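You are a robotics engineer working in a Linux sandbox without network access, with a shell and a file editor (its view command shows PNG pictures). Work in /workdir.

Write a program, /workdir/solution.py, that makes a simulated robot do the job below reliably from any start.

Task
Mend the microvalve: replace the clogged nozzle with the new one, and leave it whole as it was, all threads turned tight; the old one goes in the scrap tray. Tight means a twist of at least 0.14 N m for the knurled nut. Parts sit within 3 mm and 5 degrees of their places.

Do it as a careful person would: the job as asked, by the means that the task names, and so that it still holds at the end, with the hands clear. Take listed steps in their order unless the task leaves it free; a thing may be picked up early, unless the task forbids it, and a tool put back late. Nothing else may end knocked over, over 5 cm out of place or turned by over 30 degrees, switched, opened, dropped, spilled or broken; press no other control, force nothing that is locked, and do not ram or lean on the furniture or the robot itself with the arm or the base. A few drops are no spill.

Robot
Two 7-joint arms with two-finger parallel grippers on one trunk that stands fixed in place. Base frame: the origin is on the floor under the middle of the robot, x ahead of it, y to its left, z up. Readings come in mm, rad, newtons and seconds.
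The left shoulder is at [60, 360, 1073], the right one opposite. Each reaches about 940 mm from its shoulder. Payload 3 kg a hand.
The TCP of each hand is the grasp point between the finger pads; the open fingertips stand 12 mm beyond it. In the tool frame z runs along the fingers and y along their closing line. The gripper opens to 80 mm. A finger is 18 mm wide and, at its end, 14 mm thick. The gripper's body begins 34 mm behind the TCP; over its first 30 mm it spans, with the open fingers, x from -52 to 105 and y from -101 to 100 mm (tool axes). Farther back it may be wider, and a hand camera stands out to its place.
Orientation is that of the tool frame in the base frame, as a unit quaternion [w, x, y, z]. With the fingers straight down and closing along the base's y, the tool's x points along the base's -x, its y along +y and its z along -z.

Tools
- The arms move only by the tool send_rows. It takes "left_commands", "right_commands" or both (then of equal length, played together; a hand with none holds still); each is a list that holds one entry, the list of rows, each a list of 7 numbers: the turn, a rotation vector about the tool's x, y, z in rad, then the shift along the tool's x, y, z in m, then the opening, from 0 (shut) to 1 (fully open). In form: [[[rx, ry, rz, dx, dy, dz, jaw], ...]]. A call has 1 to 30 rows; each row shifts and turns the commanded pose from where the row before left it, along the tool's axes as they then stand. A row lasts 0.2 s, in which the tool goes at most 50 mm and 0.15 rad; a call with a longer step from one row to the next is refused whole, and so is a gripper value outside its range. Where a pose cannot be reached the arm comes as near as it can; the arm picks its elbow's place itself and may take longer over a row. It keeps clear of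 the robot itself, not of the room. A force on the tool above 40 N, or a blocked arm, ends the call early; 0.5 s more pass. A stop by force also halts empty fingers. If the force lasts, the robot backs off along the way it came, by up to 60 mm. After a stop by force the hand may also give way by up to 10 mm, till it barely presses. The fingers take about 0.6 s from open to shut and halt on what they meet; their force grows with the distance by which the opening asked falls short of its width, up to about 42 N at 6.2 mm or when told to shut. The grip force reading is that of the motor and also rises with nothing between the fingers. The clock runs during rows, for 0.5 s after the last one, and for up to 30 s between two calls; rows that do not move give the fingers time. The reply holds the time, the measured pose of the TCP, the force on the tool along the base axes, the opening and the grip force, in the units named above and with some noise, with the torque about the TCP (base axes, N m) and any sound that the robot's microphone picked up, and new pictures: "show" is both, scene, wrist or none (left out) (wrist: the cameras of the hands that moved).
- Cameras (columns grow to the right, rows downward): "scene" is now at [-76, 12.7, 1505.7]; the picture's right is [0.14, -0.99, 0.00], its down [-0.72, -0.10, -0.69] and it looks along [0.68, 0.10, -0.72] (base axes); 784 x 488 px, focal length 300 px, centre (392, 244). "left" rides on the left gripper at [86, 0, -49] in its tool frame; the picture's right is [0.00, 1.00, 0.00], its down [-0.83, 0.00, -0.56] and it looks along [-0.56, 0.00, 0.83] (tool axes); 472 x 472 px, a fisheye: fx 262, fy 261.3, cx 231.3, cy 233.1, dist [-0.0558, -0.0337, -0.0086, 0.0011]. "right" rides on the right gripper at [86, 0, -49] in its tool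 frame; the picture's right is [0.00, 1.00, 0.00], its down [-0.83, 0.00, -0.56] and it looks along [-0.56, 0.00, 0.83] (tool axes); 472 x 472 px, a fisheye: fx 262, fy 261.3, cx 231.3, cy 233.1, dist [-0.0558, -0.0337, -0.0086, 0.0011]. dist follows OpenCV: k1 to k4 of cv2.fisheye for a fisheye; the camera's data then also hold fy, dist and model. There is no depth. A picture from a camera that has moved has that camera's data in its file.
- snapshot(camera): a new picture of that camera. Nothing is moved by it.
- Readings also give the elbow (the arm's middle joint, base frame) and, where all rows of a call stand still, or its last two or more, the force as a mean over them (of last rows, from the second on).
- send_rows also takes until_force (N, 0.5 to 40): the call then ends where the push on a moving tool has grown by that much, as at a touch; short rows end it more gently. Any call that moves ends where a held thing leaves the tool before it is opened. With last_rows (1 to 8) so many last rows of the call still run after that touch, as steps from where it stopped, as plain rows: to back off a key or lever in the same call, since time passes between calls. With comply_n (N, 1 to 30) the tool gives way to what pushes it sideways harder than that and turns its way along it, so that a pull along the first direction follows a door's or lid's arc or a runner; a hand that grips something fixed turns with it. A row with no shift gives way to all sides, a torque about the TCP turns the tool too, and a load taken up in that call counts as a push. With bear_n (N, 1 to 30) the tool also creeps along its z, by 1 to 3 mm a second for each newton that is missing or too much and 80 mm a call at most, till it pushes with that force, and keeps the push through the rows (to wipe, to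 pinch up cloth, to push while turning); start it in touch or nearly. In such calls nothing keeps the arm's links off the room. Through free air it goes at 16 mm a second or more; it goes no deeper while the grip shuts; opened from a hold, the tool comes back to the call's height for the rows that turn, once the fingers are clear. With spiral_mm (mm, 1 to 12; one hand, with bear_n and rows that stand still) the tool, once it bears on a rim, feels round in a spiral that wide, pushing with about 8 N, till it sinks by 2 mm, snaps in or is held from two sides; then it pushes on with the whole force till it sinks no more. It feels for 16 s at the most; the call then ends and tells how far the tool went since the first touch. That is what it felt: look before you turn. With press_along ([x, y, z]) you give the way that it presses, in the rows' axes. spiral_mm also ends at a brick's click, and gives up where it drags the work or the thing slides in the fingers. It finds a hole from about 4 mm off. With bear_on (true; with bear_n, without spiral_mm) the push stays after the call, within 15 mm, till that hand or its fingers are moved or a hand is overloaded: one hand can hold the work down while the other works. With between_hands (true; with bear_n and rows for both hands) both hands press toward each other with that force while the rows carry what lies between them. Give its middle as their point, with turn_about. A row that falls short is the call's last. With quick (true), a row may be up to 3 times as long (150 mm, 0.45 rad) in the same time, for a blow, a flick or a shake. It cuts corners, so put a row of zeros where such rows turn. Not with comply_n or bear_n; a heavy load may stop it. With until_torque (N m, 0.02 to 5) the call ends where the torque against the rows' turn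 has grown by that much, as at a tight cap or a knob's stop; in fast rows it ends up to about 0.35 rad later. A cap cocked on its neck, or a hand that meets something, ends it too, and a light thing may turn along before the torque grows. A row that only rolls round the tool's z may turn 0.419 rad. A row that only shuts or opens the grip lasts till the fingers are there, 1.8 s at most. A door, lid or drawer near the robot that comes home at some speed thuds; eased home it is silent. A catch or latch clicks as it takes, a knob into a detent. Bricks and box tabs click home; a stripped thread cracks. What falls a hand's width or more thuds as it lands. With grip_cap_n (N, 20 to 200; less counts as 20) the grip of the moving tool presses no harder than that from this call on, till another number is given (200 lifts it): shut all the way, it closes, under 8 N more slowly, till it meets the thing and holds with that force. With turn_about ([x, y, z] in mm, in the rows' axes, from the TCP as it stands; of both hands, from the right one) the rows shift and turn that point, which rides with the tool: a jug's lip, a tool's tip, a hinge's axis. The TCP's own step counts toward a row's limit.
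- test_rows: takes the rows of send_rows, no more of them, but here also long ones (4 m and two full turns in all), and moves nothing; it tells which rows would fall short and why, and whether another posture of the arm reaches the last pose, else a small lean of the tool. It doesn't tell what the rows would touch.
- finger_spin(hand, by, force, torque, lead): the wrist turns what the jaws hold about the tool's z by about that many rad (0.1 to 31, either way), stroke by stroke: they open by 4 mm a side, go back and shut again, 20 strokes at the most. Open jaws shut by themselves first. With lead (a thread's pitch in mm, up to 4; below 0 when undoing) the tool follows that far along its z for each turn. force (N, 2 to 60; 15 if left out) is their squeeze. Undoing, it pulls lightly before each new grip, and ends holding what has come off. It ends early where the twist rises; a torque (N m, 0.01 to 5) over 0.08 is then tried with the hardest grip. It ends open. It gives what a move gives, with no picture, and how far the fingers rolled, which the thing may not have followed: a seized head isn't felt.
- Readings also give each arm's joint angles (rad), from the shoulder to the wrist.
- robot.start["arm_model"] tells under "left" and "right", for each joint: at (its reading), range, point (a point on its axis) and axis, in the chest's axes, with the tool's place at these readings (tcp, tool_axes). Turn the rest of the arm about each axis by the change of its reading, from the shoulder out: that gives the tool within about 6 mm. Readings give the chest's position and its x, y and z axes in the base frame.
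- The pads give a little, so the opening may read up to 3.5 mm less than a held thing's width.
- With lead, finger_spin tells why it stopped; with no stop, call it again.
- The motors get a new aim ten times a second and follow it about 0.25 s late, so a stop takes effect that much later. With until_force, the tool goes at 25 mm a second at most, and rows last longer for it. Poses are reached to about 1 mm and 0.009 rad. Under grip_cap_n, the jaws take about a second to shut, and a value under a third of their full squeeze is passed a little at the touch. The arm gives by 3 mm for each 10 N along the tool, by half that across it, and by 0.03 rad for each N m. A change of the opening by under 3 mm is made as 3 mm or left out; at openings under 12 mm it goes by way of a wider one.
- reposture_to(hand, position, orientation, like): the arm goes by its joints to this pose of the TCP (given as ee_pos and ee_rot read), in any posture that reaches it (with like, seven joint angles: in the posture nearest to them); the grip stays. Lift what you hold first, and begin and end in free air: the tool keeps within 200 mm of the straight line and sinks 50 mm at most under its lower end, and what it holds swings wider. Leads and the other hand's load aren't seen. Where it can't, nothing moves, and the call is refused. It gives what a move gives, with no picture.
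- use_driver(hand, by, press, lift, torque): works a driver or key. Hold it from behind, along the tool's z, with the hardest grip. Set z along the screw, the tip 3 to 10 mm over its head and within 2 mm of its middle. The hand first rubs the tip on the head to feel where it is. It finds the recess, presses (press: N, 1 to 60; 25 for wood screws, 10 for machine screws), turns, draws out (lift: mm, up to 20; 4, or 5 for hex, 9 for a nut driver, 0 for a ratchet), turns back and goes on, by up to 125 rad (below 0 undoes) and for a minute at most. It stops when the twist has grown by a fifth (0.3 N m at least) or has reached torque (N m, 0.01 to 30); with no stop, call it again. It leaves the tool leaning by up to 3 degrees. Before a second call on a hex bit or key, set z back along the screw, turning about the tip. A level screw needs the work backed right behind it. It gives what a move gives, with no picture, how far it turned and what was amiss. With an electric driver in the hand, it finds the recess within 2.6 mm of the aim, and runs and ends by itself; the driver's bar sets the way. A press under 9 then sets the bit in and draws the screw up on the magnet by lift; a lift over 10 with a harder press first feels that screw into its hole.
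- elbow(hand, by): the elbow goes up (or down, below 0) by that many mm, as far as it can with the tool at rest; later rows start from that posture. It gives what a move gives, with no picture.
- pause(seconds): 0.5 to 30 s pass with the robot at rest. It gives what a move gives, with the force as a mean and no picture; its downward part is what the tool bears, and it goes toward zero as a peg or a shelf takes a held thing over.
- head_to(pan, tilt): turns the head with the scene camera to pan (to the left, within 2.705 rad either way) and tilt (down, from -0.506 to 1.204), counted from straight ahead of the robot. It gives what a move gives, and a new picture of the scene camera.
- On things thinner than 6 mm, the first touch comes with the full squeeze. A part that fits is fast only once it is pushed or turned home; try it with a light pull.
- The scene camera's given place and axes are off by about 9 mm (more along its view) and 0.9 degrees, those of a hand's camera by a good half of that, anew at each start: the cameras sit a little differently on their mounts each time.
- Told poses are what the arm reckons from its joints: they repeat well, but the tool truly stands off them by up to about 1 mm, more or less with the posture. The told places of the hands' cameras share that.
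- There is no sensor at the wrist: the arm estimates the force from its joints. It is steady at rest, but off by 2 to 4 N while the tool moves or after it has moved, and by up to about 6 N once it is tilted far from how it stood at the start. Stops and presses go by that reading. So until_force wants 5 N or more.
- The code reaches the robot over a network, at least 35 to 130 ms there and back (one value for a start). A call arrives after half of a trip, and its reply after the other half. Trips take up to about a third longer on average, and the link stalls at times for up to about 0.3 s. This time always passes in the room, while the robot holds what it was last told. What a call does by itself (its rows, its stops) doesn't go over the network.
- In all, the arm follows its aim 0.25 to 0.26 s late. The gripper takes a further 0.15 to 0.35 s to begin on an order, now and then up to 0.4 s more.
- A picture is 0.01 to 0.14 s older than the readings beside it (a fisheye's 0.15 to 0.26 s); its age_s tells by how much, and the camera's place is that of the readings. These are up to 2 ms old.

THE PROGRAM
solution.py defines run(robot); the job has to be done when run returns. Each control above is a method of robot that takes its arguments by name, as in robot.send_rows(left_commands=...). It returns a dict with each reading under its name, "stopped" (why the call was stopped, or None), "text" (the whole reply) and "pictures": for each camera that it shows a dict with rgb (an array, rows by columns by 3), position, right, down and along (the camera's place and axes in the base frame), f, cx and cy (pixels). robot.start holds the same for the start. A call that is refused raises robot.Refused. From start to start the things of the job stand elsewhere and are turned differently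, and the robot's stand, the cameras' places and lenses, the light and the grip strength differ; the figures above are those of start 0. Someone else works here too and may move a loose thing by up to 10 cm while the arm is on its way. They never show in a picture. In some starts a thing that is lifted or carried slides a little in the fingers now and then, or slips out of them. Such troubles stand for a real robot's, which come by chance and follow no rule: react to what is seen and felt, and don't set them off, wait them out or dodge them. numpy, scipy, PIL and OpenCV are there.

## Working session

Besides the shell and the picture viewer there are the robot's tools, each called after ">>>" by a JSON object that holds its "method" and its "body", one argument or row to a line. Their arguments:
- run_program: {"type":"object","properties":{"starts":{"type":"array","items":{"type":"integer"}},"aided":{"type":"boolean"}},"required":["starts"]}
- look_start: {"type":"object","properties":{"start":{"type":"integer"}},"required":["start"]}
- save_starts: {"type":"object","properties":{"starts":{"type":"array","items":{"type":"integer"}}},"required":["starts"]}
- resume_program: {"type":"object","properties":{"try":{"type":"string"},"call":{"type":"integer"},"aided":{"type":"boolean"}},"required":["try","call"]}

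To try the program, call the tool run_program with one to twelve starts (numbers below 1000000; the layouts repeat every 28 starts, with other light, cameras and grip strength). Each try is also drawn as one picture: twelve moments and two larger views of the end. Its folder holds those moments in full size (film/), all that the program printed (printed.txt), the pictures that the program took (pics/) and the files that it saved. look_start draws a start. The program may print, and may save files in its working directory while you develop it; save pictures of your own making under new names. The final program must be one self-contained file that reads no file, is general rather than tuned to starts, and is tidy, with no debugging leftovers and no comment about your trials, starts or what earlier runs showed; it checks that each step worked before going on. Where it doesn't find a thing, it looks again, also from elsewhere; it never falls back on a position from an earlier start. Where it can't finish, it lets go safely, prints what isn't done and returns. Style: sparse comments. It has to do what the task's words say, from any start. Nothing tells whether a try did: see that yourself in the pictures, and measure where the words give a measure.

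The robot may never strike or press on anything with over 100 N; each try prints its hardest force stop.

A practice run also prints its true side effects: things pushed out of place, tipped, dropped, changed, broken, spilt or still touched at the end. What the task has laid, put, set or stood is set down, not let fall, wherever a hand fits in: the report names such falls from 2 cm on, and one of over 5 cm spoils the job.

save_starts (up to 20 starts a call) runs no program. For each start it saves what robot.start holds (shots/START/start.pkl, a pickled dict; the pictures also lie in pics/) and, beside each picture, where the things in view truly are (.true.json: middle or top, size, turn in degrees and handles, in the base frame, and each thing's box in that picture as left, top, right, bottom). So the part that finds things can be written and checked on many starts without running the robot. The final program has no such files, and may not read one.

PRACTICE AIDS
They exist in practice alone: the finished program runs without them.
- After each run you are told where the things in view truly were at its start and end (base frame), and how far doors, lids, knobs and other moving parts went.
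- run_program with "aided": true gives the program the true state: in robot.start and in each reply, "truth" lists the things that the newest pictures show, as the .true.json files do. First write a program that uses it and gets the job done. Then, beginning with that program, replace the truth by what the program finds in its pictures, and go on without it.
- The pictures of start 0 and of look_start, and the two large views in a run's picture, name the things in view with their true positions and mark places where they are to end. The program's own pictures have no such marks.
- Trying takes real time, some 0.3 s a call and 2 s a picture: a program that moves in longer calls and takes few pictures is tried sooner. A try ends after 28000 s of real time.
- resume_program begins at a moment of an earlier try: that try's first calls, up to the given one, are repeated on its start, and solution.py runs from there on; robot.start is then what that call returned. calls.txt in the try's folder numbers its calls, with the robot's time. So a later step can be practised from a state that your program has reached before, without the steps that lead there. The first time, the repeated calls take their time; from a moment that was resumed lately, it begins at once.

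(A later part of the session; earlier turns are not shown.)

```bash
cd /workdir; cat src/40_arm.py src/50_cell.py
```

```text
# ---------------------------------------------------------------- arms

WRIST_BACK, WRIST_ASIDE, WRIST_BULK, STRETCH, TRUNK = 207.0, 88.0, 150.0, 716.0, 280.0
ROLL_RANGE = (-209.0, 119.0)
REST_JOINTS = [-0.28, -0.87, 0.0, 2.68, 0.0, 1.33, -0.28]  # rad
HARDEST_GRIP = 200.0
CAMERA = np.array([86.0, 0.0, -49.0])


def fingers(gap):
    spans = []
    for s in (-1, 1):
        g = s * gap / 2
        spans += [(-9, 9, g, g + s * 14, -8, 12), (-10.5, 10.5, g, g + s * 21, -21, -8),
                  (-10.5, 10.5, g, g + s * 27, -34, -21)]
    return Boxes.spanning(*spans)


PALM = Boxes.spanning((-22, 22, -101, 101, -50, -34), (-32, 32, -101, 101, -112, -50), (-52, -30, -19, 19, -82, -44),
                      (72, 84, -16, 16, -82, -55), (84, 106, -16, 16, -82, -48), (28, 80, -6, 6, -97, -65),
                      (-45, 45, -92, 45, -155, -107), (-48, 48, -48, 48, -260, -155))
HAND_CORNERS = (PALM + fingers(20)).corners()


def reach_under(T):
    """How far the hand reaches under its TCP."""
    return -(T[..., 2, :3] @ HAND_CORNERS.T).min(-1)


class Arm:
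    def __init__(self, robot, side):
        self.robot, self.side, self.sign = robot, side, 1 if side == 'left' else -1
        chest = pose(robot.start['chest position'], np.transpose(robot.start['chest axes']))
        self.shoulder = apply(chest, robot.start['arm_model'][side]['point'][0])
        self.mount, self.calibrated = np.eye(4), False
        self.load = self.hold = self.grip = None
        self.sounds, self.stopped_at = '', []
        self.read(robot.start)
        self.aim, self.opening = self.T, FULL_OPENING

    def read(self, reply):
        w, x, y, z = reply[self.side + '_ee_rot']
        self.T = pose(reply[self.side + '_ee_pos'], Rotation.from_quat([x, y, z, w]).as_matrix())
        self.gap = reply[self.side + '_finger_gap']
        self.force = np.array(reply[self.side + '_force'])
        self.twist = np.abs(np.degrees(reply[self.side + '_joint angles'])[[2, 4]]).max()
        self.reply, self.sounds = reply, self.sounds + str(reply.get('heard') or '')

    def wrist_middle(self, T):
        z = T[..., :3, 2]
        back = T[..., :3, 3] - WRIST_BACK * z
        return back + WRIST_ASIDE * unit(np.cross(np.cross(z, self.shoulder - back), z))

    def stretch(self, T):
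        return np.linalg.norm(self.wrist_middle(T) - self.shoulder, axis=-1)

    def stretch_to(self, points):
        """The stretch with the fingers pointing down at those points."""
        return self.stretch(shifted(np.tile(pose(R=FINGERS_DOWN), (*np.shape(points)[:-1], 1, 1)), points))

    def roll(self, T):
        """The last joint's angle at tool poses T."""
        x, y = np.moveaxis(np.einsum('...i,...ij->...j', self.wrist_middle(T) - T[..., :3, 3], T[..., :3, :2]), -1, 0)
        middle = np.mean(ROLL_RANGE)
        return middle + wrap(self.sign * np.degrees(np.arctan2(y, x)) - middle)

    def leeway(self, T):
        """Least of the spare stretch, the spare roll and the wrist's room before the trunk."""
        roll, ahead = self.roll(T), T[..., 0, 3] - WRIST_BACK * T[..., 0, 2]
        spare_roll = np.minimum(roll - ROLL_RANGE[0], ROLL_RANGE[1] - roll) - 6
        return np.min([STRETCH - self.stretch(T), spare_roll, (ahead - TRUNK) / 3], 0)

    def lean_and_heading(self, T):
        lean = swing(-Z, T[:3, 2])
        heading = bearing(-(lean.T @ T[:3, 0]))
        near = bearing(T[:3, 3] - self.shoulder) + self.sign * self.roll(T)
        return Rotation.from_matrix(lean).as_rotvec(degrees=True), near + wrap(heading - near)

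    def line(self, a, b, step=35.0):
        """Poses from a to b, turning the way round that the last joint allows."""
        (lean_a, head_a), (lean_b, head_b) = self.lean_and_heading(a), self.lean_and_heading(b)
        shift, lean, head = b[:3, 3] - a[:3, 3], lean_b - lean_a, head_b - head_a
        n = int(max(np.linalg.norm(shift) / step, np.hypot(np.linalg.norm(lean), head) / 7.5)) + 1
        return [pose(a[:3, 3] + t * shift, turn(lean_a + t * lean) @ turn(Z * (head_a + t * head)) @ FINGERS_DOWN)
                for t in np.arange(1, n + 1) / n]

    def path(self, stops):
        poses = []
        for before, stop in zip([self.aim, *stops], stops):
            sinking = angle_between((stop - before)[:3, 3], -Z) < 20
            poses += self.line(before, stop, 20 if sinking else 35)
        return poses

    def rows(self, poses, openings):
        rows = []
        for before, after, opening in zip([self.aim, *poses], poses, openings):
            step = inv(before) @ after
            row = [*Rotation.from_matrix(step[:3, :3]).as_rotvec(), *step[:3, 3] / 1000, opening / FULL_OPENING]
            rows.append([float(v) for v in row])
        return {self.side + '_commands': [rows]}

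    def reaches(self, stops):
        poses = self.path(stops)
        poses = poses[::-1 - len(poses) // 30][::-1]
        return 'every row is in reach' in self.robot.test_rows(**self.rows(poses, [self.opening] * len(poses)))['text']

    def play(self, poses, openings=None, **options):
        """Runs through the poses, one a row. False if the call was stopped."""
        openings = [self.opening] * len(poses) if openings is None else openings
        for i in range(0, len(poses), 30):
            self.read(self.robot.send_rows(**self.rows(poses[i:i + 30], openings[i:i + 30]), **options))
            self.aim, self.opening = poses[i:i + 30][-1], openings[i:i + 30][-1]
            if self.reply['stopped'] or 'bear_n' in options:
                self.aim = self.T
            if self.reply['stopped']:
                return False
        return True

    def go(self, *stops, exact=False):
        """Moves through free air and comes to rest; with exact, corrects what is left of the error."""
        poses = self.path(stops)
        for _ in range(3 if exact else 1):
            if not self.play(poses + [stops[-1]] * 3):
                return False
            error = self.T[:3, 3] - self.aim[:3, 3]
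            if np.linalg.norm(error) > 6:
                self.aim = self.T
                return False
            skew = Rotation.from_matrix(self.T[:3, :3] @ self.aim[:3, :3].T).as_rotvec(degrees=True)
            self.aim = nudged(self.aim, np.concatenate([0.7 * error, 0.4 * skew]))
            poses = self.line(self.aim, stops[-1])
            if np.linalg.norm(error) < 0.5:
                break
        return True

    def untwist(self, rest):
        """Goes to the rest pose by the joints, with upper arm and forearm rolled back to their middle."""
        x, y, z, w = Rotation.from_matrix(rest[:3, :3]).as_quat().tolist()
        with suppress(self.robot.Refused):
            self.read(self.robot.reposture_to(hand=self.side, position=rest[:3, 3].tolist(),
                                              orientation=[w, x, y, z], like=REST_JOINTS))
            self.aim = self.T

    def feel(self, goal, force=6.0, step=3.0):
        """Creeps toward the goal. True if something stopped the hand."""
        return not self.play(self.line(self.aim, goal, step), until_force=force)

    def jaws(self, opening):
        self.play([self.aim] * 2, [min(opening, FULL_OPENING)] * 2, grip_cap_n=HARDEST_GRIP)

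    def grasp(self, grip):
        self.jaws(0.0)
        return self.holds(grip)

    def holds(self, grip):
        return grip.width - 4.0 < self.gap < grip.width + grip.spread

    def body(self):
        boxes = PALM + fingers(max(self.gap, self.opening))
        return boxes + self.load.shape.boxes.at(self.hold) if self.load else boxes

    def view(self):
        picture = self.robot.snapshot(camera=self.side)['pictures'][self.side]
        return View(picture, self, fingers(self.gap).at(self.T))


# ---------------------------------------------------------------- the work cell

HOVER, OVERHEAD = 40.0, 300.0
PARKING = lattice(range(-270, 281, 20), range(-190, 71, 20), [0])


class Cell:
    """What is known of the bench, and moving the hands about it."""

    def __init__(self, robot):
        self.robot = robot
        self.arms = [Arm(robot, 'left'), Arm(robot, 'right')]
        self.main = self.active = self.bench = None
        self.leaflet = NOTHING
        self.hood = Part('hood', HOOD, (0, 0, 82))
        self.nuts = [Part('nut', NUT, (s * STUD_OFFSET, 0, 92)) for s in (-1, 1)]
        self.plate = Part('heater plate', PLATE, (0, 0, 80.5))
        self.old = Part('clogged nozzle', OLD_NOZZLE, (0, 0, 80.5))
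        self.new = Part('new nozzle', NEW_NOZZLE, (0, 0, 80.5), fitted=False)
        self.tray = Part('scrap tray', TRAY)
        self.parts = [self.hood, *self.nuts, self.plate, self.old, self.new, self.tray]

    @property
    def level(self):
        return self.bench[2, 3]

    def held(self, part):
        return any(arm.load is part for arm in self.arms)

    def uprights(self, without=None):
        boxes = (VALVE + PEGS).at(self.bench) + self.leaflet
        for part in self.parts:
            if part is not without and not self.held(part):
                boxes += part.boxes
        return boxes

    def obstacles(self, without=None):
        return self.uprights(without) + SUPPORTS.at(self.bench)

    def room(self, spots, without=None):
        """How far the bench is bare around the spots."""
        return (self.uprights(without) + Boxes(SUPPORTS.T[1:], SUPPORTS.half[1:]).at(self.bench)).distance(spots)

    def floor_under(self, point):
        floors = SUPPORTS.at(self.bench) + self.tray.boxes
        return self.level + 200 - floors.hit(np.array([*point[:2], self.level + 200]), -Z[None])[0]

    def crowding(self, arm, poses):
        """How far the wrist's bulk may reach into the leaflet at those tool poses."""
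        return np.maximum(0, WRIST_BULK - self.leaflet.distance(arm.wrist_middle(poses)))

    def on_bench(self, point):
        return all(low < c < high for c, (low, high) in zip(apply(inv(self.bench), point), BENCH_AREA))

    def rest_pose(self, arm):
        return pose(arm.shoulder + [280, arm.sign * 80, 50], hand_axes(0))

    def withdraw(self, arm):
        goal = self.rest_pose(arm)
        if self.bench is None:
            arm.go(shifted(arm.aim, Z * max(0, goal[2, 3] - arm.aim[2, 3])), goal)
        elif np.linalg.norm(arm.T[:3, 3] - goal[:3, 3]) > 20:
            self.travel(arm, goal)
        if arm.twist > 8 and arm.T[2, 3] > goal[2, 3] - 200:
            arm.untwist(goal)

    def route(self, arm, start, goal, margin):
        """The lowest up, across and down way that keeps the margin."""
        body, obstacles = arm.body(), self.obstacles()
        lowest = max(start[2, 3], goal[2, 3])
        for z in np.arange(lowest, max(lowest + 1, self.level + 380), 15):
            up, over = shifted(start, Z * (z - start[2, 3])), shifted(goal, Z * (z - goal[2, 3]))
            across = np.array(arm.line(up, over, 12))
            upright = np.array(arm.line(start, up, 12) + arm.line(over, goal, 12))
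            at_ends = body.clearance([start, goal], obstacles).min()
            if (min(arm.leeway(across).min(), arm.leeway(upright).min()) > min(0, arm.leeway(start)) - 4
                    and body.clearance(across, obstacles).min() >= margin
                    and body.clearance(upright, obstacles).min() >= min(margin, at_ends) - 2):
                return [up, over, goal]
        return None

    def way(self, arm, goal, *beyond):
        """Stops to the goal that keep clear and that the arm can follow, also to the poses beyond."""
        near = unit((arm.shoulder - self.bench[:3, 3]) * [1, 1, 0])
        via = pose(self.bench[:3, 3] + 70 * near + Z * 230, hand_axes(bearing(-near)))
        for margin, goals in ((14, [goal]), (6, [goal]), (6, [via, goal])):
            legs = [self.route(arm, a, b, margin) for a, b in zip([arm.aim, *goals], goals)]
            if all(legs) and arm.reaches(sum(legs, []) + list(beyond)):
                return sum(legs, [])
        return None

    def travel(self, arm, goal):
        """False if the hand lost its load or was stopped on the way."""
        stops = self.way(arm, goal) or self.route(arm, arm.aim, goal, 2)
        if not stops:
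            raise Trouble('there is no clear way for the hand')
        return arm.go(*stops)

    def look(self, arm, point, ranges=(130, 170, 220, 290), earlier=(), without=None, face=None):
        """A picture of the point, at an angle to the earlier views or onto a face; None if the hand finds no place."""
        options = []
        for heading, pitch, aside, distance in itertools.product(range(0, 360, 15), (-15, 0, 15, 30), (12, 34), ranges):
            R = hand_axes(heading, pitch)
            sight = R @ turn(-Y * aside) @ Z
            cost = (distance - ranges[0]) / 5 + abs(pitch) / 1.5 + abs(aside + pitch - 34) / 4
            cost += sum(max(0, 48 - angle_between(sight, point - view.eye)) * 1.5 for view in earlier)
            if face is not None:
                cost += 3 * max(0, angle_between(-sight, face) - 45)
            options.append((cost, pose(point - distance * sight - R @ CAMERA, R)))
        costs, poses = map(np.array, zip(*options))
        costs += np.abs(arm.roll(poses) - arm.roll(arm.aim)) / 15 + self.crowding(arm, poses)
        fine = arm.leeway(poses) > 4
        costs, poses = costs[fine], poses[fine]
        costs[arm.body().clearance(poses, self.obstacles()) < 14] = np.inf
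        screens, marks = self.uprights(without), point + np.vstack([ring(12, -6, 4), [0, 0, 10]])
        for i in np.argsort(costs)[:300]:
            eye = apply(poses[i], CAMERA)
            costs[i] += 20 * np.sum(screens.hit(eye, unit(marks - eye)) < np.linalg.norm(marks - eye, axis=1) - 8)
        for i in np.argsort(costs)[:10]:
            stops = np.isfinite(costs[i]) and self.way(arm, poses[i])
            if stops and arm.go(*stops):
                return arm.view()
        return None
```

```bash
cd /workdir; cat src/60_finding.py
```

```text
SEARCH_PLACES = [(0, -100, 10), (190, -10, 10), (-190, -60, 10), (0, 100, 10), (210, -150, 10), (-200, 90, 10)]
LIKELY = 0.28  # the least match that is acted on when nothing better is found


class Finder(Cell):
    """Finding the valve and the loose things."""

    def hood_guesses(self, view, mask):
        guesses = []
        for blob in view.blobs(mask, least=40):
            point = view.on_level(blob.mean(0), USUAL_BENCH_HEIGHT + self.hood.seat[2, 3])
            area = len(blob) * (np.linalg.norm(point - view.eye) / view.lens['f']) ** 2
            if 1200 < area < 12000 and np.linalg.norm(point[:2]) < 1000:
                guesses.append(point)
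        return sorted(guesses, key=lambda p: np.linalg.norm(p[:2]))

    def overhead_pair(self, arm, point):
        """Two pictures from above everything, a sideways step apart."""
        heading = bearing(point * [1, 1, 0])
        R, views = hand_axes(heading, 5), []
        for side in (arm.sign, -arm.sign):
            T = pose([*(point + turn(Z * heading) @ [-90, 70 * side, 0])[:2], USUAL_BENCH_HEIGHT + OVERHEAD + 20], R)
            while arm.stretch(T) > STRETCH - 15:
                T = shifted(T, 10 * unit((arm.shoulder - T[:3, 3]) * [1, 1, 0]))
            if not (self.travel(arm, T) if self.bench is not None else arm.go(T)):
                raise Trouble('the arm was stopped on its way')
            views.append(arm.view())
        return views

    def mask(self, part, view):
        """The pixels of the part's colour, but for those on other things like it."""
        mask = part.shape.colour(view)
        if part in (self.old, self.new):
            other = self.old.boxes + self.tray.boxes if part is self.new else self.new.boxes
            pixels = np.argwhere(mask)
            depth = (BRASS_FITTING.at(self.bench) + other).hit(view.eye, view.rays(pixels[:, ::-1]), 3.0)
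            mask[tuple(pixels[np.isfinite(depth)].T)] = False
        return mask

    def patch_at(self, part, view, point):
        """The largest patch of the part's colour about the point's place in the picture."""
        mask, sight = part.shape.colour(view), point - view.eye
        pixels = np.argwhere(mask)
        rays = view.rays(pixels[:, ::-1])
        mask[tuple(pixels[np.linalg.norm(np.cross(rays, sight), axis=1) > 1.6 * part.shape.radius].T)] = False
        pixel, span = view.project(point), part.shape.radius * view.lens['f'] / np.linalg.norm(sight)
        blobs = [b for b in view.blobs(mask, least=25) if np.linalg.norm(b - pixel, axis=1).min() < 0.5 * span]
        return max(blobs, key=len, default=None)

    def rim(self, shape, view, blob, screens=NOTHING, depth=np.inf, about=None):
        """The outline points that are not hidden and lie near the shape at the pose given."""
        pixels = view.outline(blob, shape.tint)
        rays = view.rays(pixels)
        keep = (screens.hit(view.eye, rays, 2.0) >= depth) & np.isinf(view.fingers.hit(view.eye, rays, 1.5))
        if about is not None and keep.any():
            keep &= np.abs(off_silhouette(shape.pieces, about, view.T, view.own_rays(pixels))) < 0.35 * shape.radius + 3
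        return view, pixels[keep]

    def hood_rims(self, views, point):
        blobs = [(view, self.patch_at(self.hood, view, point)) for view in views]
        rims = [self.rim(HOOD, view, blob) for view, blob in blobs if blob is not None]
        return [rim for rim in rims if len(rim[1]) > 30]

    def place_valve(self, hood):
        yaw = bearing(hood[:3, 0])
        if turn(Z * yaw)[:2, 1] @ hood[:2, 3] < 0:
            yaw += 180
        self.bench = pose(hood[:3, 3], turn(Z * yaw)) @ inv(self.hood.seat)
        for part in self.parts:
            if part.fitted:
                part.T = self.bench @ part.seat

    def fit_hood(self, views):
        """The pose of the fitted hood in two overhead pictures, or None."""
        fits, freedom = [(None, 0.57)], sliding(30, 40) + [[0, 0, 20, 0, 0, 0]]
        for guess in self.hood_guesses(views[0], HOOD.colour(views[0]))[:4]:
            rims = self.hood_rims(views, guess)
            if len(rims) == 2:
                point, _ = crossing(*(a for v, pixels in rims for a in (v.eye, v.rays(pixels.mean(0)))))
                fits += [fit_pose(HOOD.pieces, pose(point, turn(Z * a)), rims, freedom) for a in range(0, 180, 45)]
        return max(fits, key=lambda f: f[1])[0]

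    def find_valve(self):
        """Returns two overhead pictures of it."""
        for arm in self.arms:
            self.withdraw(arm)
        pan, tilt = self.robot.start['head pan, tilt']
        for aside in (0, 0.5, -0.5):
            view = View(self.robot.head_to(pan=pan + aside, tilt=tilt)['pictures']['scene'])
            for point in self.hood_guesses(view, (view.yellow < -0.19) & (view.red < -0.14))[:3]:
                arm = self.active = self.nearer_arm(point + [0, -55, 0])
                views = self.overhead_pair(arm, point)
                hood = self.fit_hood(views)
                if hood is not None:
                    self.place_valve(hood)
                    return views
                self.withdraw(arm)
        raise Trouble('the valve was not found')

    def nearer_arm(self, point):
        return min(self.arms, key=lambda arm: np.linalg.norm(point - arm.shoulder))

    def adjust_mount(self, arm, rims, height_known):
        """Fits the camera's seat on the hand and the hood's pose to several views."""
        rays = [(view.told, view.own_rays(pixels)) for view, pixels in rims]
        spread = np.array([4, 4, 8, 0.5, 0.5, 0.5, 20, 20, 0.01 if height_known else 10, 0.01, 0.01, 10])

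        def misses(x):
            mount, hood = nudged(np.eye(4), x[:6]), nudged(self.hood.T, x[6:])
            return [off_silhouette(HOOD.pieces, hood, told @ mount, own) * 150 / np.linalg.norm((hood - told)[:3, 3])
                    for told, own in rays]

        x = np.zeros(12)
        for scale in (3.0, 0.4):
            x = least_squares(lambda x: np.concatenate([x / spread] + [0.4 * softened(m / scale) for m in misses(x)]),
                              x, method='lm', xtol=1e-5, ftol=1e-5).x
        if np.median(np.abs(np.concatenate(misses(x)))) > 0.6:
            return False
        arm.mount, self.hood.T = nudged(np.eye(4), x[:6]), nudged(self.hood.T, x[6:])
        return True

    def touch_top(self, arm, point, heading):
        """The height of what lies under the shut fingers near the point."""
        touch = pose(point + Z * FINGERTIP, hand_axes(heading))
        self.travel(arm, shifted(touch, Z * 25))
        if arm.opening > 0:
            arm.jaws(0.0)
        arm.go(shifted(touch, Z * 10))
        felt = arm.feel(shifted(touch, -Z * 10), step=1.5)
        height = arm.T[2, 3] - FINGERTIP - 0.5
        arm.go(shifted(touch, Z * 25))
        return height if felt else None

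    def calibrate(self, arm, views=()):
        """Looks at the hood from several sides; returns its outlines once they give the camera's seat."""
        close = []
        for count in range(1, 8):
            close += filter(None, [self.look(arm, self.hood.middle, (150, 190, 240), close[-3:], self.hood)])
            rims = self.hood_rims([*views, *close], self.hood.middle)
            if count >= 4 and len(rims) >= 4 and self.adjust_mount(arm, rims, self.main.calibrated):
                return rims
        return None

    def measure_valve(self, arm, views):
        """The valve's exact place, from pictures of the hood and a touch on it."""
        rims = self.calibrate(arm, views) or self.calibrate(arm)
        if not rims:
            raise Trouble('the hand camera could not be calibrated')
        self.place_valve(self.hood.T)
        top = self.touch_top(arm, apply(self.hood.T, Z * HOOD.top), self.work_heading(arm)[0])
        arm.jaws(FULL_OPENING)
        if top is None:
            raise Trouble('the hood is not where it was seen')
        self.hood.T[2, 3] = top - HOOD.top
        self.adjust_mount(arm, rims, True)
        self.place_valve(self.hood.T)
        arm.calibrated = True

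    def work_heading(self, arm):
        """The heading along the valve that leaves the arm most leeway at the nuts, and that leeway."""
        options = []
        for heading in bearing(self.bench[:3, 0]) + np.array([0, 180]):
            poses = np.array([pose(apply(self.bench, nut.seat[:3, 3] + Z * 10), hand_axes(heading + a))
                              for nut in self.nuts for a in (-55, 0, 55)])
            options.append((arm.leeway(poses).min(), -abs(arm.roll(poses[1])), heading))
        leeway, _, heading = max(options)
        return heading, leeway

    def measure_leaflet(self, views):
        points = apply(inv(self.bench), printed_points(*views))
        points = points[(points[:, 1] > 60) & (np.abs(points[:, :2]).max(1) < 500)
                        & (points[:, 2] > 15) & (points[:, 2] < OVERHEAD)]
        terms, best = np.column_stack([np.ones(len(points)), points[:, 0], points[:, 2]]), np.zeros(0, bool)
        for trio in np.random.default_rng(0).integers(0, max(1, len(points)), (300 * (len(points) > 9), 3)):
            plane = np.linalg.lstsq(terms[trio], points[trio, 1], rcond=None)[0]
            near = np.abs(terms @ plane - points[:, 1]) < 4
            if near.sum() > best.sum() and 0 < plane[2] < 1.2:
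                best = near
        if best.sum() < 10:
            return False
        foot, askew, slope = np.linalg.lstsq(terms[best], points[best, 1], rcond=None)[0]
        along, normal = unit(np.array([1, askew, 0])), unit(np.array([-askew, 1, -slope]))
        face = pose((0, foot, 0), np.column_stack([along, normal, np.cross(along, normal)]))
        extent = apply(inv(face), points[best])[:, 0]
        self.leaflet = Boxes.spanning((extent.min() - 70, extent.max() + 70, 0, 60, 0, 320)).at(self.bench @ face)
        return True

    def use(self, arm):
        """Makes way for the arm, and calibrates its camera the first time."""
        for _ in range(3):
            if self.active is not arm or arm.twist > 75:
                self.withdraw(self.active)
                self.active = arm
            if arm.calibrated:
                return arm
            arm.calibrated = True
            if (self.hood.lost or not self.calibrate(arm)) and not self.hood.fitted:
                self.locate(self.hood)
                arm.calibrated = False
        raise Trouble('the hand camera could not be calibrated')

    def sightings(self, part, view):
        """Places where the picture shows something like the part, each with its pixels."""
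        shape, found = part.shape, []
        for blob in view.blobs(self.mask(part, view)):
            point = view.on_level(blob.mean(0), self.level + 0.8 * shape.top)
            distance = np.linalg.norm(point - view.eye)
            if (self.on_bench(point) and view.inside(blob.mean(0))
                    and shape.area[0] < len(blob) * (distance / view.lens['f']) ** 2 < shape.area[1]
                    and self.leaflet.hit(view.eye, unit(point - view.eye)[None])[0] > distance - 10):
                found.append((point, blob))
        return found

    def nearest_sighting(self, part, view, near, within):
        """The sighting whose line of sight passes nearest to that place."""
        found = [(np.linalg.norm(np.cross(unit(point - view.eye), near - view.eye)), point, blob)
                 for point, blob in self.sightings(part, view)]
        distance, point, blob = min(found, key=lambda f: f[0], default=(np.inf, None, None))
        return (point, blob) if distance < within else None

    def shows(self, part, view, points):
        """Which of the points are in the picture and not behind other known things."""
        sight = points - view.eye
        shown = view.inside(view.project(points))
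        depth = (self.uprights(part) + view.fingers).hit(view.eye, unit(sight[shown]), 2.0)
        shown[shown] = depth > np.linalg.norm(sight[shown], axis=1) + 4
        return shown

    def nut_at(self, views, near, step):
        """The match and the pose of a nut resting about there, with any side up."""
        floors = {round(self.floor_under(point), 1) for point in near + ring(7, 0, 4)}
        turns = [np.eye(3), turn(X * 180)] + [turn(Z * a) @ turn(Y * tilt) for tilt in (50, 90)
                                              for a in np.arange(0, 360, 20 * step)]
        guesses = [pose([*near[:2], floor + NUT.below(R)], R) for floor in floors for R in turns]
        return fit_nut(views, guesses, square(10, step))

    def nut_sightings(self, nut, view):
        """The likeliest places of a nut: where edges of all directions crowd on the bench, and fit one."""
        us, vs = (np.arange(low, high, 2.0) for low, high in BENCH_AREA)
        grid = apply(self.bench, lattice(us, vs, [11]))
        pixels = view.project(grid)
        shown = self.shows(nut, view, grid) & (np.linalg.norm(grid - view.eye, axis=1) < 380)
        a, b, strength = (cv2.GaussianBlur((view.sample(cv2.GaussianBlur(image, (0, 0), 1), pixels) * shown)
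                                           .reshape(len(us), -1), (0, 0), 3) for image in view.edges)
        rough = strength - np.hypot(a, b)
        peaks = np.flatnonzero((rough == cv2.dilate(rough, np.ones((9, 9)))) & (rough > 0.3))
        screws, found = SUPPORTS.at(self.bench).corners(), []
        for i in peaks[np.argsort(-rough.flat[peaks])][:12]:
            match, T = self.nut_at([view], grid[i], 1.25)
            likeness = match * rough.flat[i] - 0.1 * (np.linalg.norm(screws - T[:3, 3], axis=1).min() < 20)
            found.append((likeness, T[:3, 3]))
        return [point for likeness, point in sorted(found, key=lambda f: -f[0]) if likeness > 0.09]

    def part_rim(self, part, view, point, blob, about=None):
        return self.rim(part.shape, view, blob, self.uprights(part), np.linalg.norm(point - view.eye) + 5, about)

    def fit_resting(self, part, rims, point):
        """The best pose on the floor there, with any side up, or else a free one."""
        shape = part.shape
        floor = self.level if part is self.tray else self.floor_under(point)
        fits = []
        for up in (Z, Y, X)[:len(shape.rests)]:
            for yaw in range(0, 360 if len(shape.pieces) > 1 else 180, 45):
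                R = turn(Z * yaw) @ swing(up, Z)
                guess = pose([*point[:2], floor + shape.below(R)], R)
                fits.append(fit_pose(shape.pieces, guess, rims, sliding(20, 40)))
            fits.sort(key=lambda f: -f[1])
            if fits[0][1] > 0.8:
                return fits[0]
        T, match = fits[0]
        if len(rims) > 1 and part is not self.tray:
            freedom = np.diag([10, 10, 10, 40, 40, 40])
            free, better = max((fit_pose(shape.pieces, pose(point, start[:3, :3]), rims, freedom)
                                for start, _ in fits[:8]), key=lambda f: f[1])
            differs = angle_between(free[2, :3], T[2, :3]) > 8 or abs(free[2, 3] - T[2, 3]) > 2.5
            if better > match + 0.08 and differs and (len(shape.pieces) > 1 or self.propped(part, free)):
                return free, better
        return T, match

    def propped(self, part, T):
        """Whether something is there for the part to lean on at that pose."""
        floors = [self.floor_under(corner) for corner in apply(T, part.shape.corners)]
        return np.ptp(floors) > 2 or part.shape.boxes.clearance(T, self.uprights(part))[0] < 4

    def measure_nut(self, nut, views, near):
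        views = [view for view in views if self.shows(nut, view, near[None] + Z * 5)[0]]
        if len(views) < 3:
            return 0, None
        T = self.nut_at(views, near, 0.8)[1]
        guesses = [T, T @ pose(Z * 4, turn(X * 180))] if abs(T[2, 2]) < 0.1 else [T]
        fits = [fit_nut(views, [nudged(guess, [0, 0, 0, 0, 0, a]) for a in range(-12, 13, 4)], square(2, 0.25))
                for guess in guesses]
        match, T = max(((match + 0.15 * (0.7 - bore_shade(views, T)), T) for match, T in fits), key=lambda f: f[0])
        return (match, T) if self.uprights(nut).distance(T[:3, 3])[0] > 4 else (0, None)

    def measure(self, part, views, near):
        """The match and the pose of a loose part about that place, from views of it."""
        shape = part.shape
        if shape is NUT:
            return self.measure_nut(part, views, near)
        sightings = [self.nearest_sighting(part, view, near, shape.radius + 50) for view in views]
        seen = [(view, *sighting) for view, sighting in zip(views, sightings) if sighting][-2:]
        if len(seen) < min(2, len(views)):
            return 0, None
        point = seen[0][1]
        if len(seen) > 1:
            point, miss = crossing(*(a for view, _, blob in seen for a in (view.eye, view.rays(blob.mean(0)))))
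            if miss > 0.4 * shape.radius + 2 or not -5 < point[2] - self.level < 125:
                return 0, None
        rims = [rim for rim in (self.part_rim(part, view, point, blob) for view, _, blob in seen) if len(rim[1]) > 10]
        if not rims:
            return 0, None
        T, match = self.fit_resting(part, rims, point)
        if len(shape.pieces) == 1:
            last = np.eye(4) if part.T is None else part.T
            alike = [T @ np.diag([a, b, a * b, 1]) for a in (1, -1) for b in (1, -1)]
            T = max(alike, key=lambda S: 9 * S[2, 2] + np.sum(S[:3, :3] * last[:3, :3]))
        return match, T

    def confirm(self, part, view):
        """Refines the part's pose from one picture. False if it isn't about where it was."""
        shape, middle = part.shape, part.middle
        if shape is NUT:
            match, T = fit_nut([view], [part.T], square(5, 0.25))
            found = match > (0.25 if part.T[2, 2] > 0.9 else 0.17)
        else:
            blob = self.patch_at(part, view, middle)
            rim = () if blob is None else self.part_rim(part, view, middle, blob, part.T)
            if not rim or len(rim[1]) < 12:
                return False
            T, match = fit_pose(shape.pieces, part.T, [rim], sliding(4, 10))
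            found = match > 0.5
        if found and np.linalg.norm(T[:3, 3] - middle) < 5:
            part.T = T
            return True
        return False

    def darkest(self, end):
        """How dark the hood's face toward that end of its z gets; NaN if it cannot be seen."""
        face = apply(self.hood.T, lattice(range(-38, 39, 2), range(-12, 13, 2), [end * HOOD.top]))
        arm = self.use(self.arm_for(self.hood.middle))
        view = self.look(arm, face.mean(0), (170, 220, 290), face=end * self.hood.T[:3, 2])
        return np.percentile(view.sample(view.level, view.project(face)), 5) if view else np.nan

    def upside_down(self):
        """Whether the hood is open where its top was taken to be: by touch if it stands, else by its dark inside."""
        hood = self.hood
        if hood.T[2, 2] < 0.98:
            return self.darkest(1) < self.darkest(-1)
        top = apply(hood.T, Z * HOOD.top)
        arm, heading = max(itertools.product(self.arms, bearing(hood.T[:3, 0]) + np.array([-90, 90])),
                           key=lambda o: min(o[0].leeway(pose(top, hand_axes(o[1]))), 10) + (o[0] is self.main))
        return self.touch_top(self.use(arm), top, heading) is None

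    def looks(self, part, point, count, earlier=(), ranges=None):
        """Up to so many pictures of that place, from different sides."""
        views = list(earlier)
        ranges = ranges or ((130, 170, 220, 290) if part.shape.radius < 30 else (200, 240, 290))
        for _ in range(count):
            view = self.look(self.use(self.arm_for(point)), point, ranges, views[-2:], part)
            if view is None:
                return
            views.append(view)
            yield view

    def inspect(self, part, near, views):
        """Looks at that place from more sides; the best match and pose of the part there."""
        best = 0, None
        for count, view in enumerate(self.looks(part, near, 4, views)):
            views = [*views, view]
            if len(views) > 1:
                best = max(best, self.measure(part, views, near), key=lambda f: f[0])
            if best[0] > part.shape.certain or (count > 1 and best[0] < 0.8 * LIKELY):
                break
        return best

    def note_tray(self, views):
        for point, _ in self.sightings(self.tray, views[0]) + self.sightings(self.tray, views[-1]):
            match, T = self.measure(self.tray, views, point)
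            if match > 0.35:
                self.tray.T = T
                return

    def still_there(self, part):
        return any(self.confirm(part, view) for view in self.looks(part, part.middle, 2))

    def search_views(self, part):
        """Pictures of where the part was last, then of all the bench; and whether each is a close one."""
        places = apply(self.bench, SEARCH_PLACES)
        if part.T is not None:
            places = sorted(places, key=lambda p: np.linalg.norm(p - part.middle))
            for view in self.looks(part, part.middle, 2):
                yield view, True
        for other in (self.hood, self.plate):  # they may have been shifted, and hide it
            if not (other.fitted or other.lost or self.held(other) or self.still_there(other)):
                self.locate(other)
        for point in places:
            for view in self.looks(part, point, 2, ranges=(240, 300)):
                if part is not self.tray and not self.confirm(self.tray, view):
                    self.note_tray([view])
                yield view, False

    def locate(self, part):
        """Finds a loose part and measures how it lies."""
        tried, best, part.lost = [], (0, None), True
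        for view, close in self.search_views(part):
            spots = self.nut_sightings(part, view) if part.shape is NUT else [p for p, _ in self.sightings(part, view)]
            for spot in [s for s in spots[:3] if sum(np.linalg.norm(s - t) < 18 for t in tried) < 2][:2]:
                tried.append(spot)
                near = close and np.linalg.norm(spot - view.eye) < 170 + 2 * part.shape.radius
                best = max(best, self.inspect(part, spot, [view] * bool(near)), key=lambda f: f[0])
                if best[0] > part.shape.certain:
                    break
            if best[0] > part.shape.certain:
                break
        if best[0] < LIKELY:
            raise Trouble(f'the {part.name} was not found')
        last, part.T, part.lost = part.T, best[1], False
        part.tumbled |= part.T[2, 2] < 0.98
        if part is self.hood and part.tumbled and self.upside_down():
            flips = [part.T @ pose(R=turn(axis * 180)) for axis in (X, Y)]
            part.T = max(flips, key=lambda T: np.sum(T[:3, :3] * last[:3, :3]))

    def arm_for(self, point):
        """The main arm, unless the place is out of its reach."""
        return self.main if self.main.stretch_to(point + Z * 10) < STRETCH + 60 else self.nearer_arm(point)

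    def note_new_nozzle(self, views):
        self.new.T = None
        for point, _ in self.sightings(self.new, views[0]):
            if self.nearest_sighting(self.new, views[1], point, 12):
                self.new.T, self.new.lost = pose(point), True

    def merit(self, arm):
        """How well an arm is placed for the job: by its leeway at the nuts, and by what else it reaches."""
        spots = apply(self.bench, PARKING)
        free = (self.room(spots) > 30) & (spots[:, 0] > TRUNK + 70) & (arm.stretch_to(spots + Z * 15) < STRETCH - 30)
        has_nozzle = self.new.T is not None and arm.stretch_to(self.new.middle) < STRETCH - 10
        return 10 * min(self.work_heading(arm)[1], 25) + free.sum() + 30 * has_nozzle + 8 * (arm is self.active)

    def survey(self):
        views = self.find_valve()
        if not self.measure_leaflet(views):
            self.leaflet = Boxes.spanning((-350, 350, 120, 200, 0, OVERHEAD)).at(self.bench)
        self.note_tray(views)
        self.note_new_nozzle(views)
        self.main = max(self.arms, key=self.merit)
        if self.main is not self.active:
            self.withdraw(self.active)
            self.active = self.main
            views = self.overhead_pair(self.main, self.hood.middle)
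        self.measure_valve(self.main, views)
        self.measure_leaflet(views)
        self.note_tray(views)
        if self.tray.T is None:
            self.locate(self.tray)
        self.note_new_nozzle(views)
        if self.new.T is None:
            self.locate(self.new)
```

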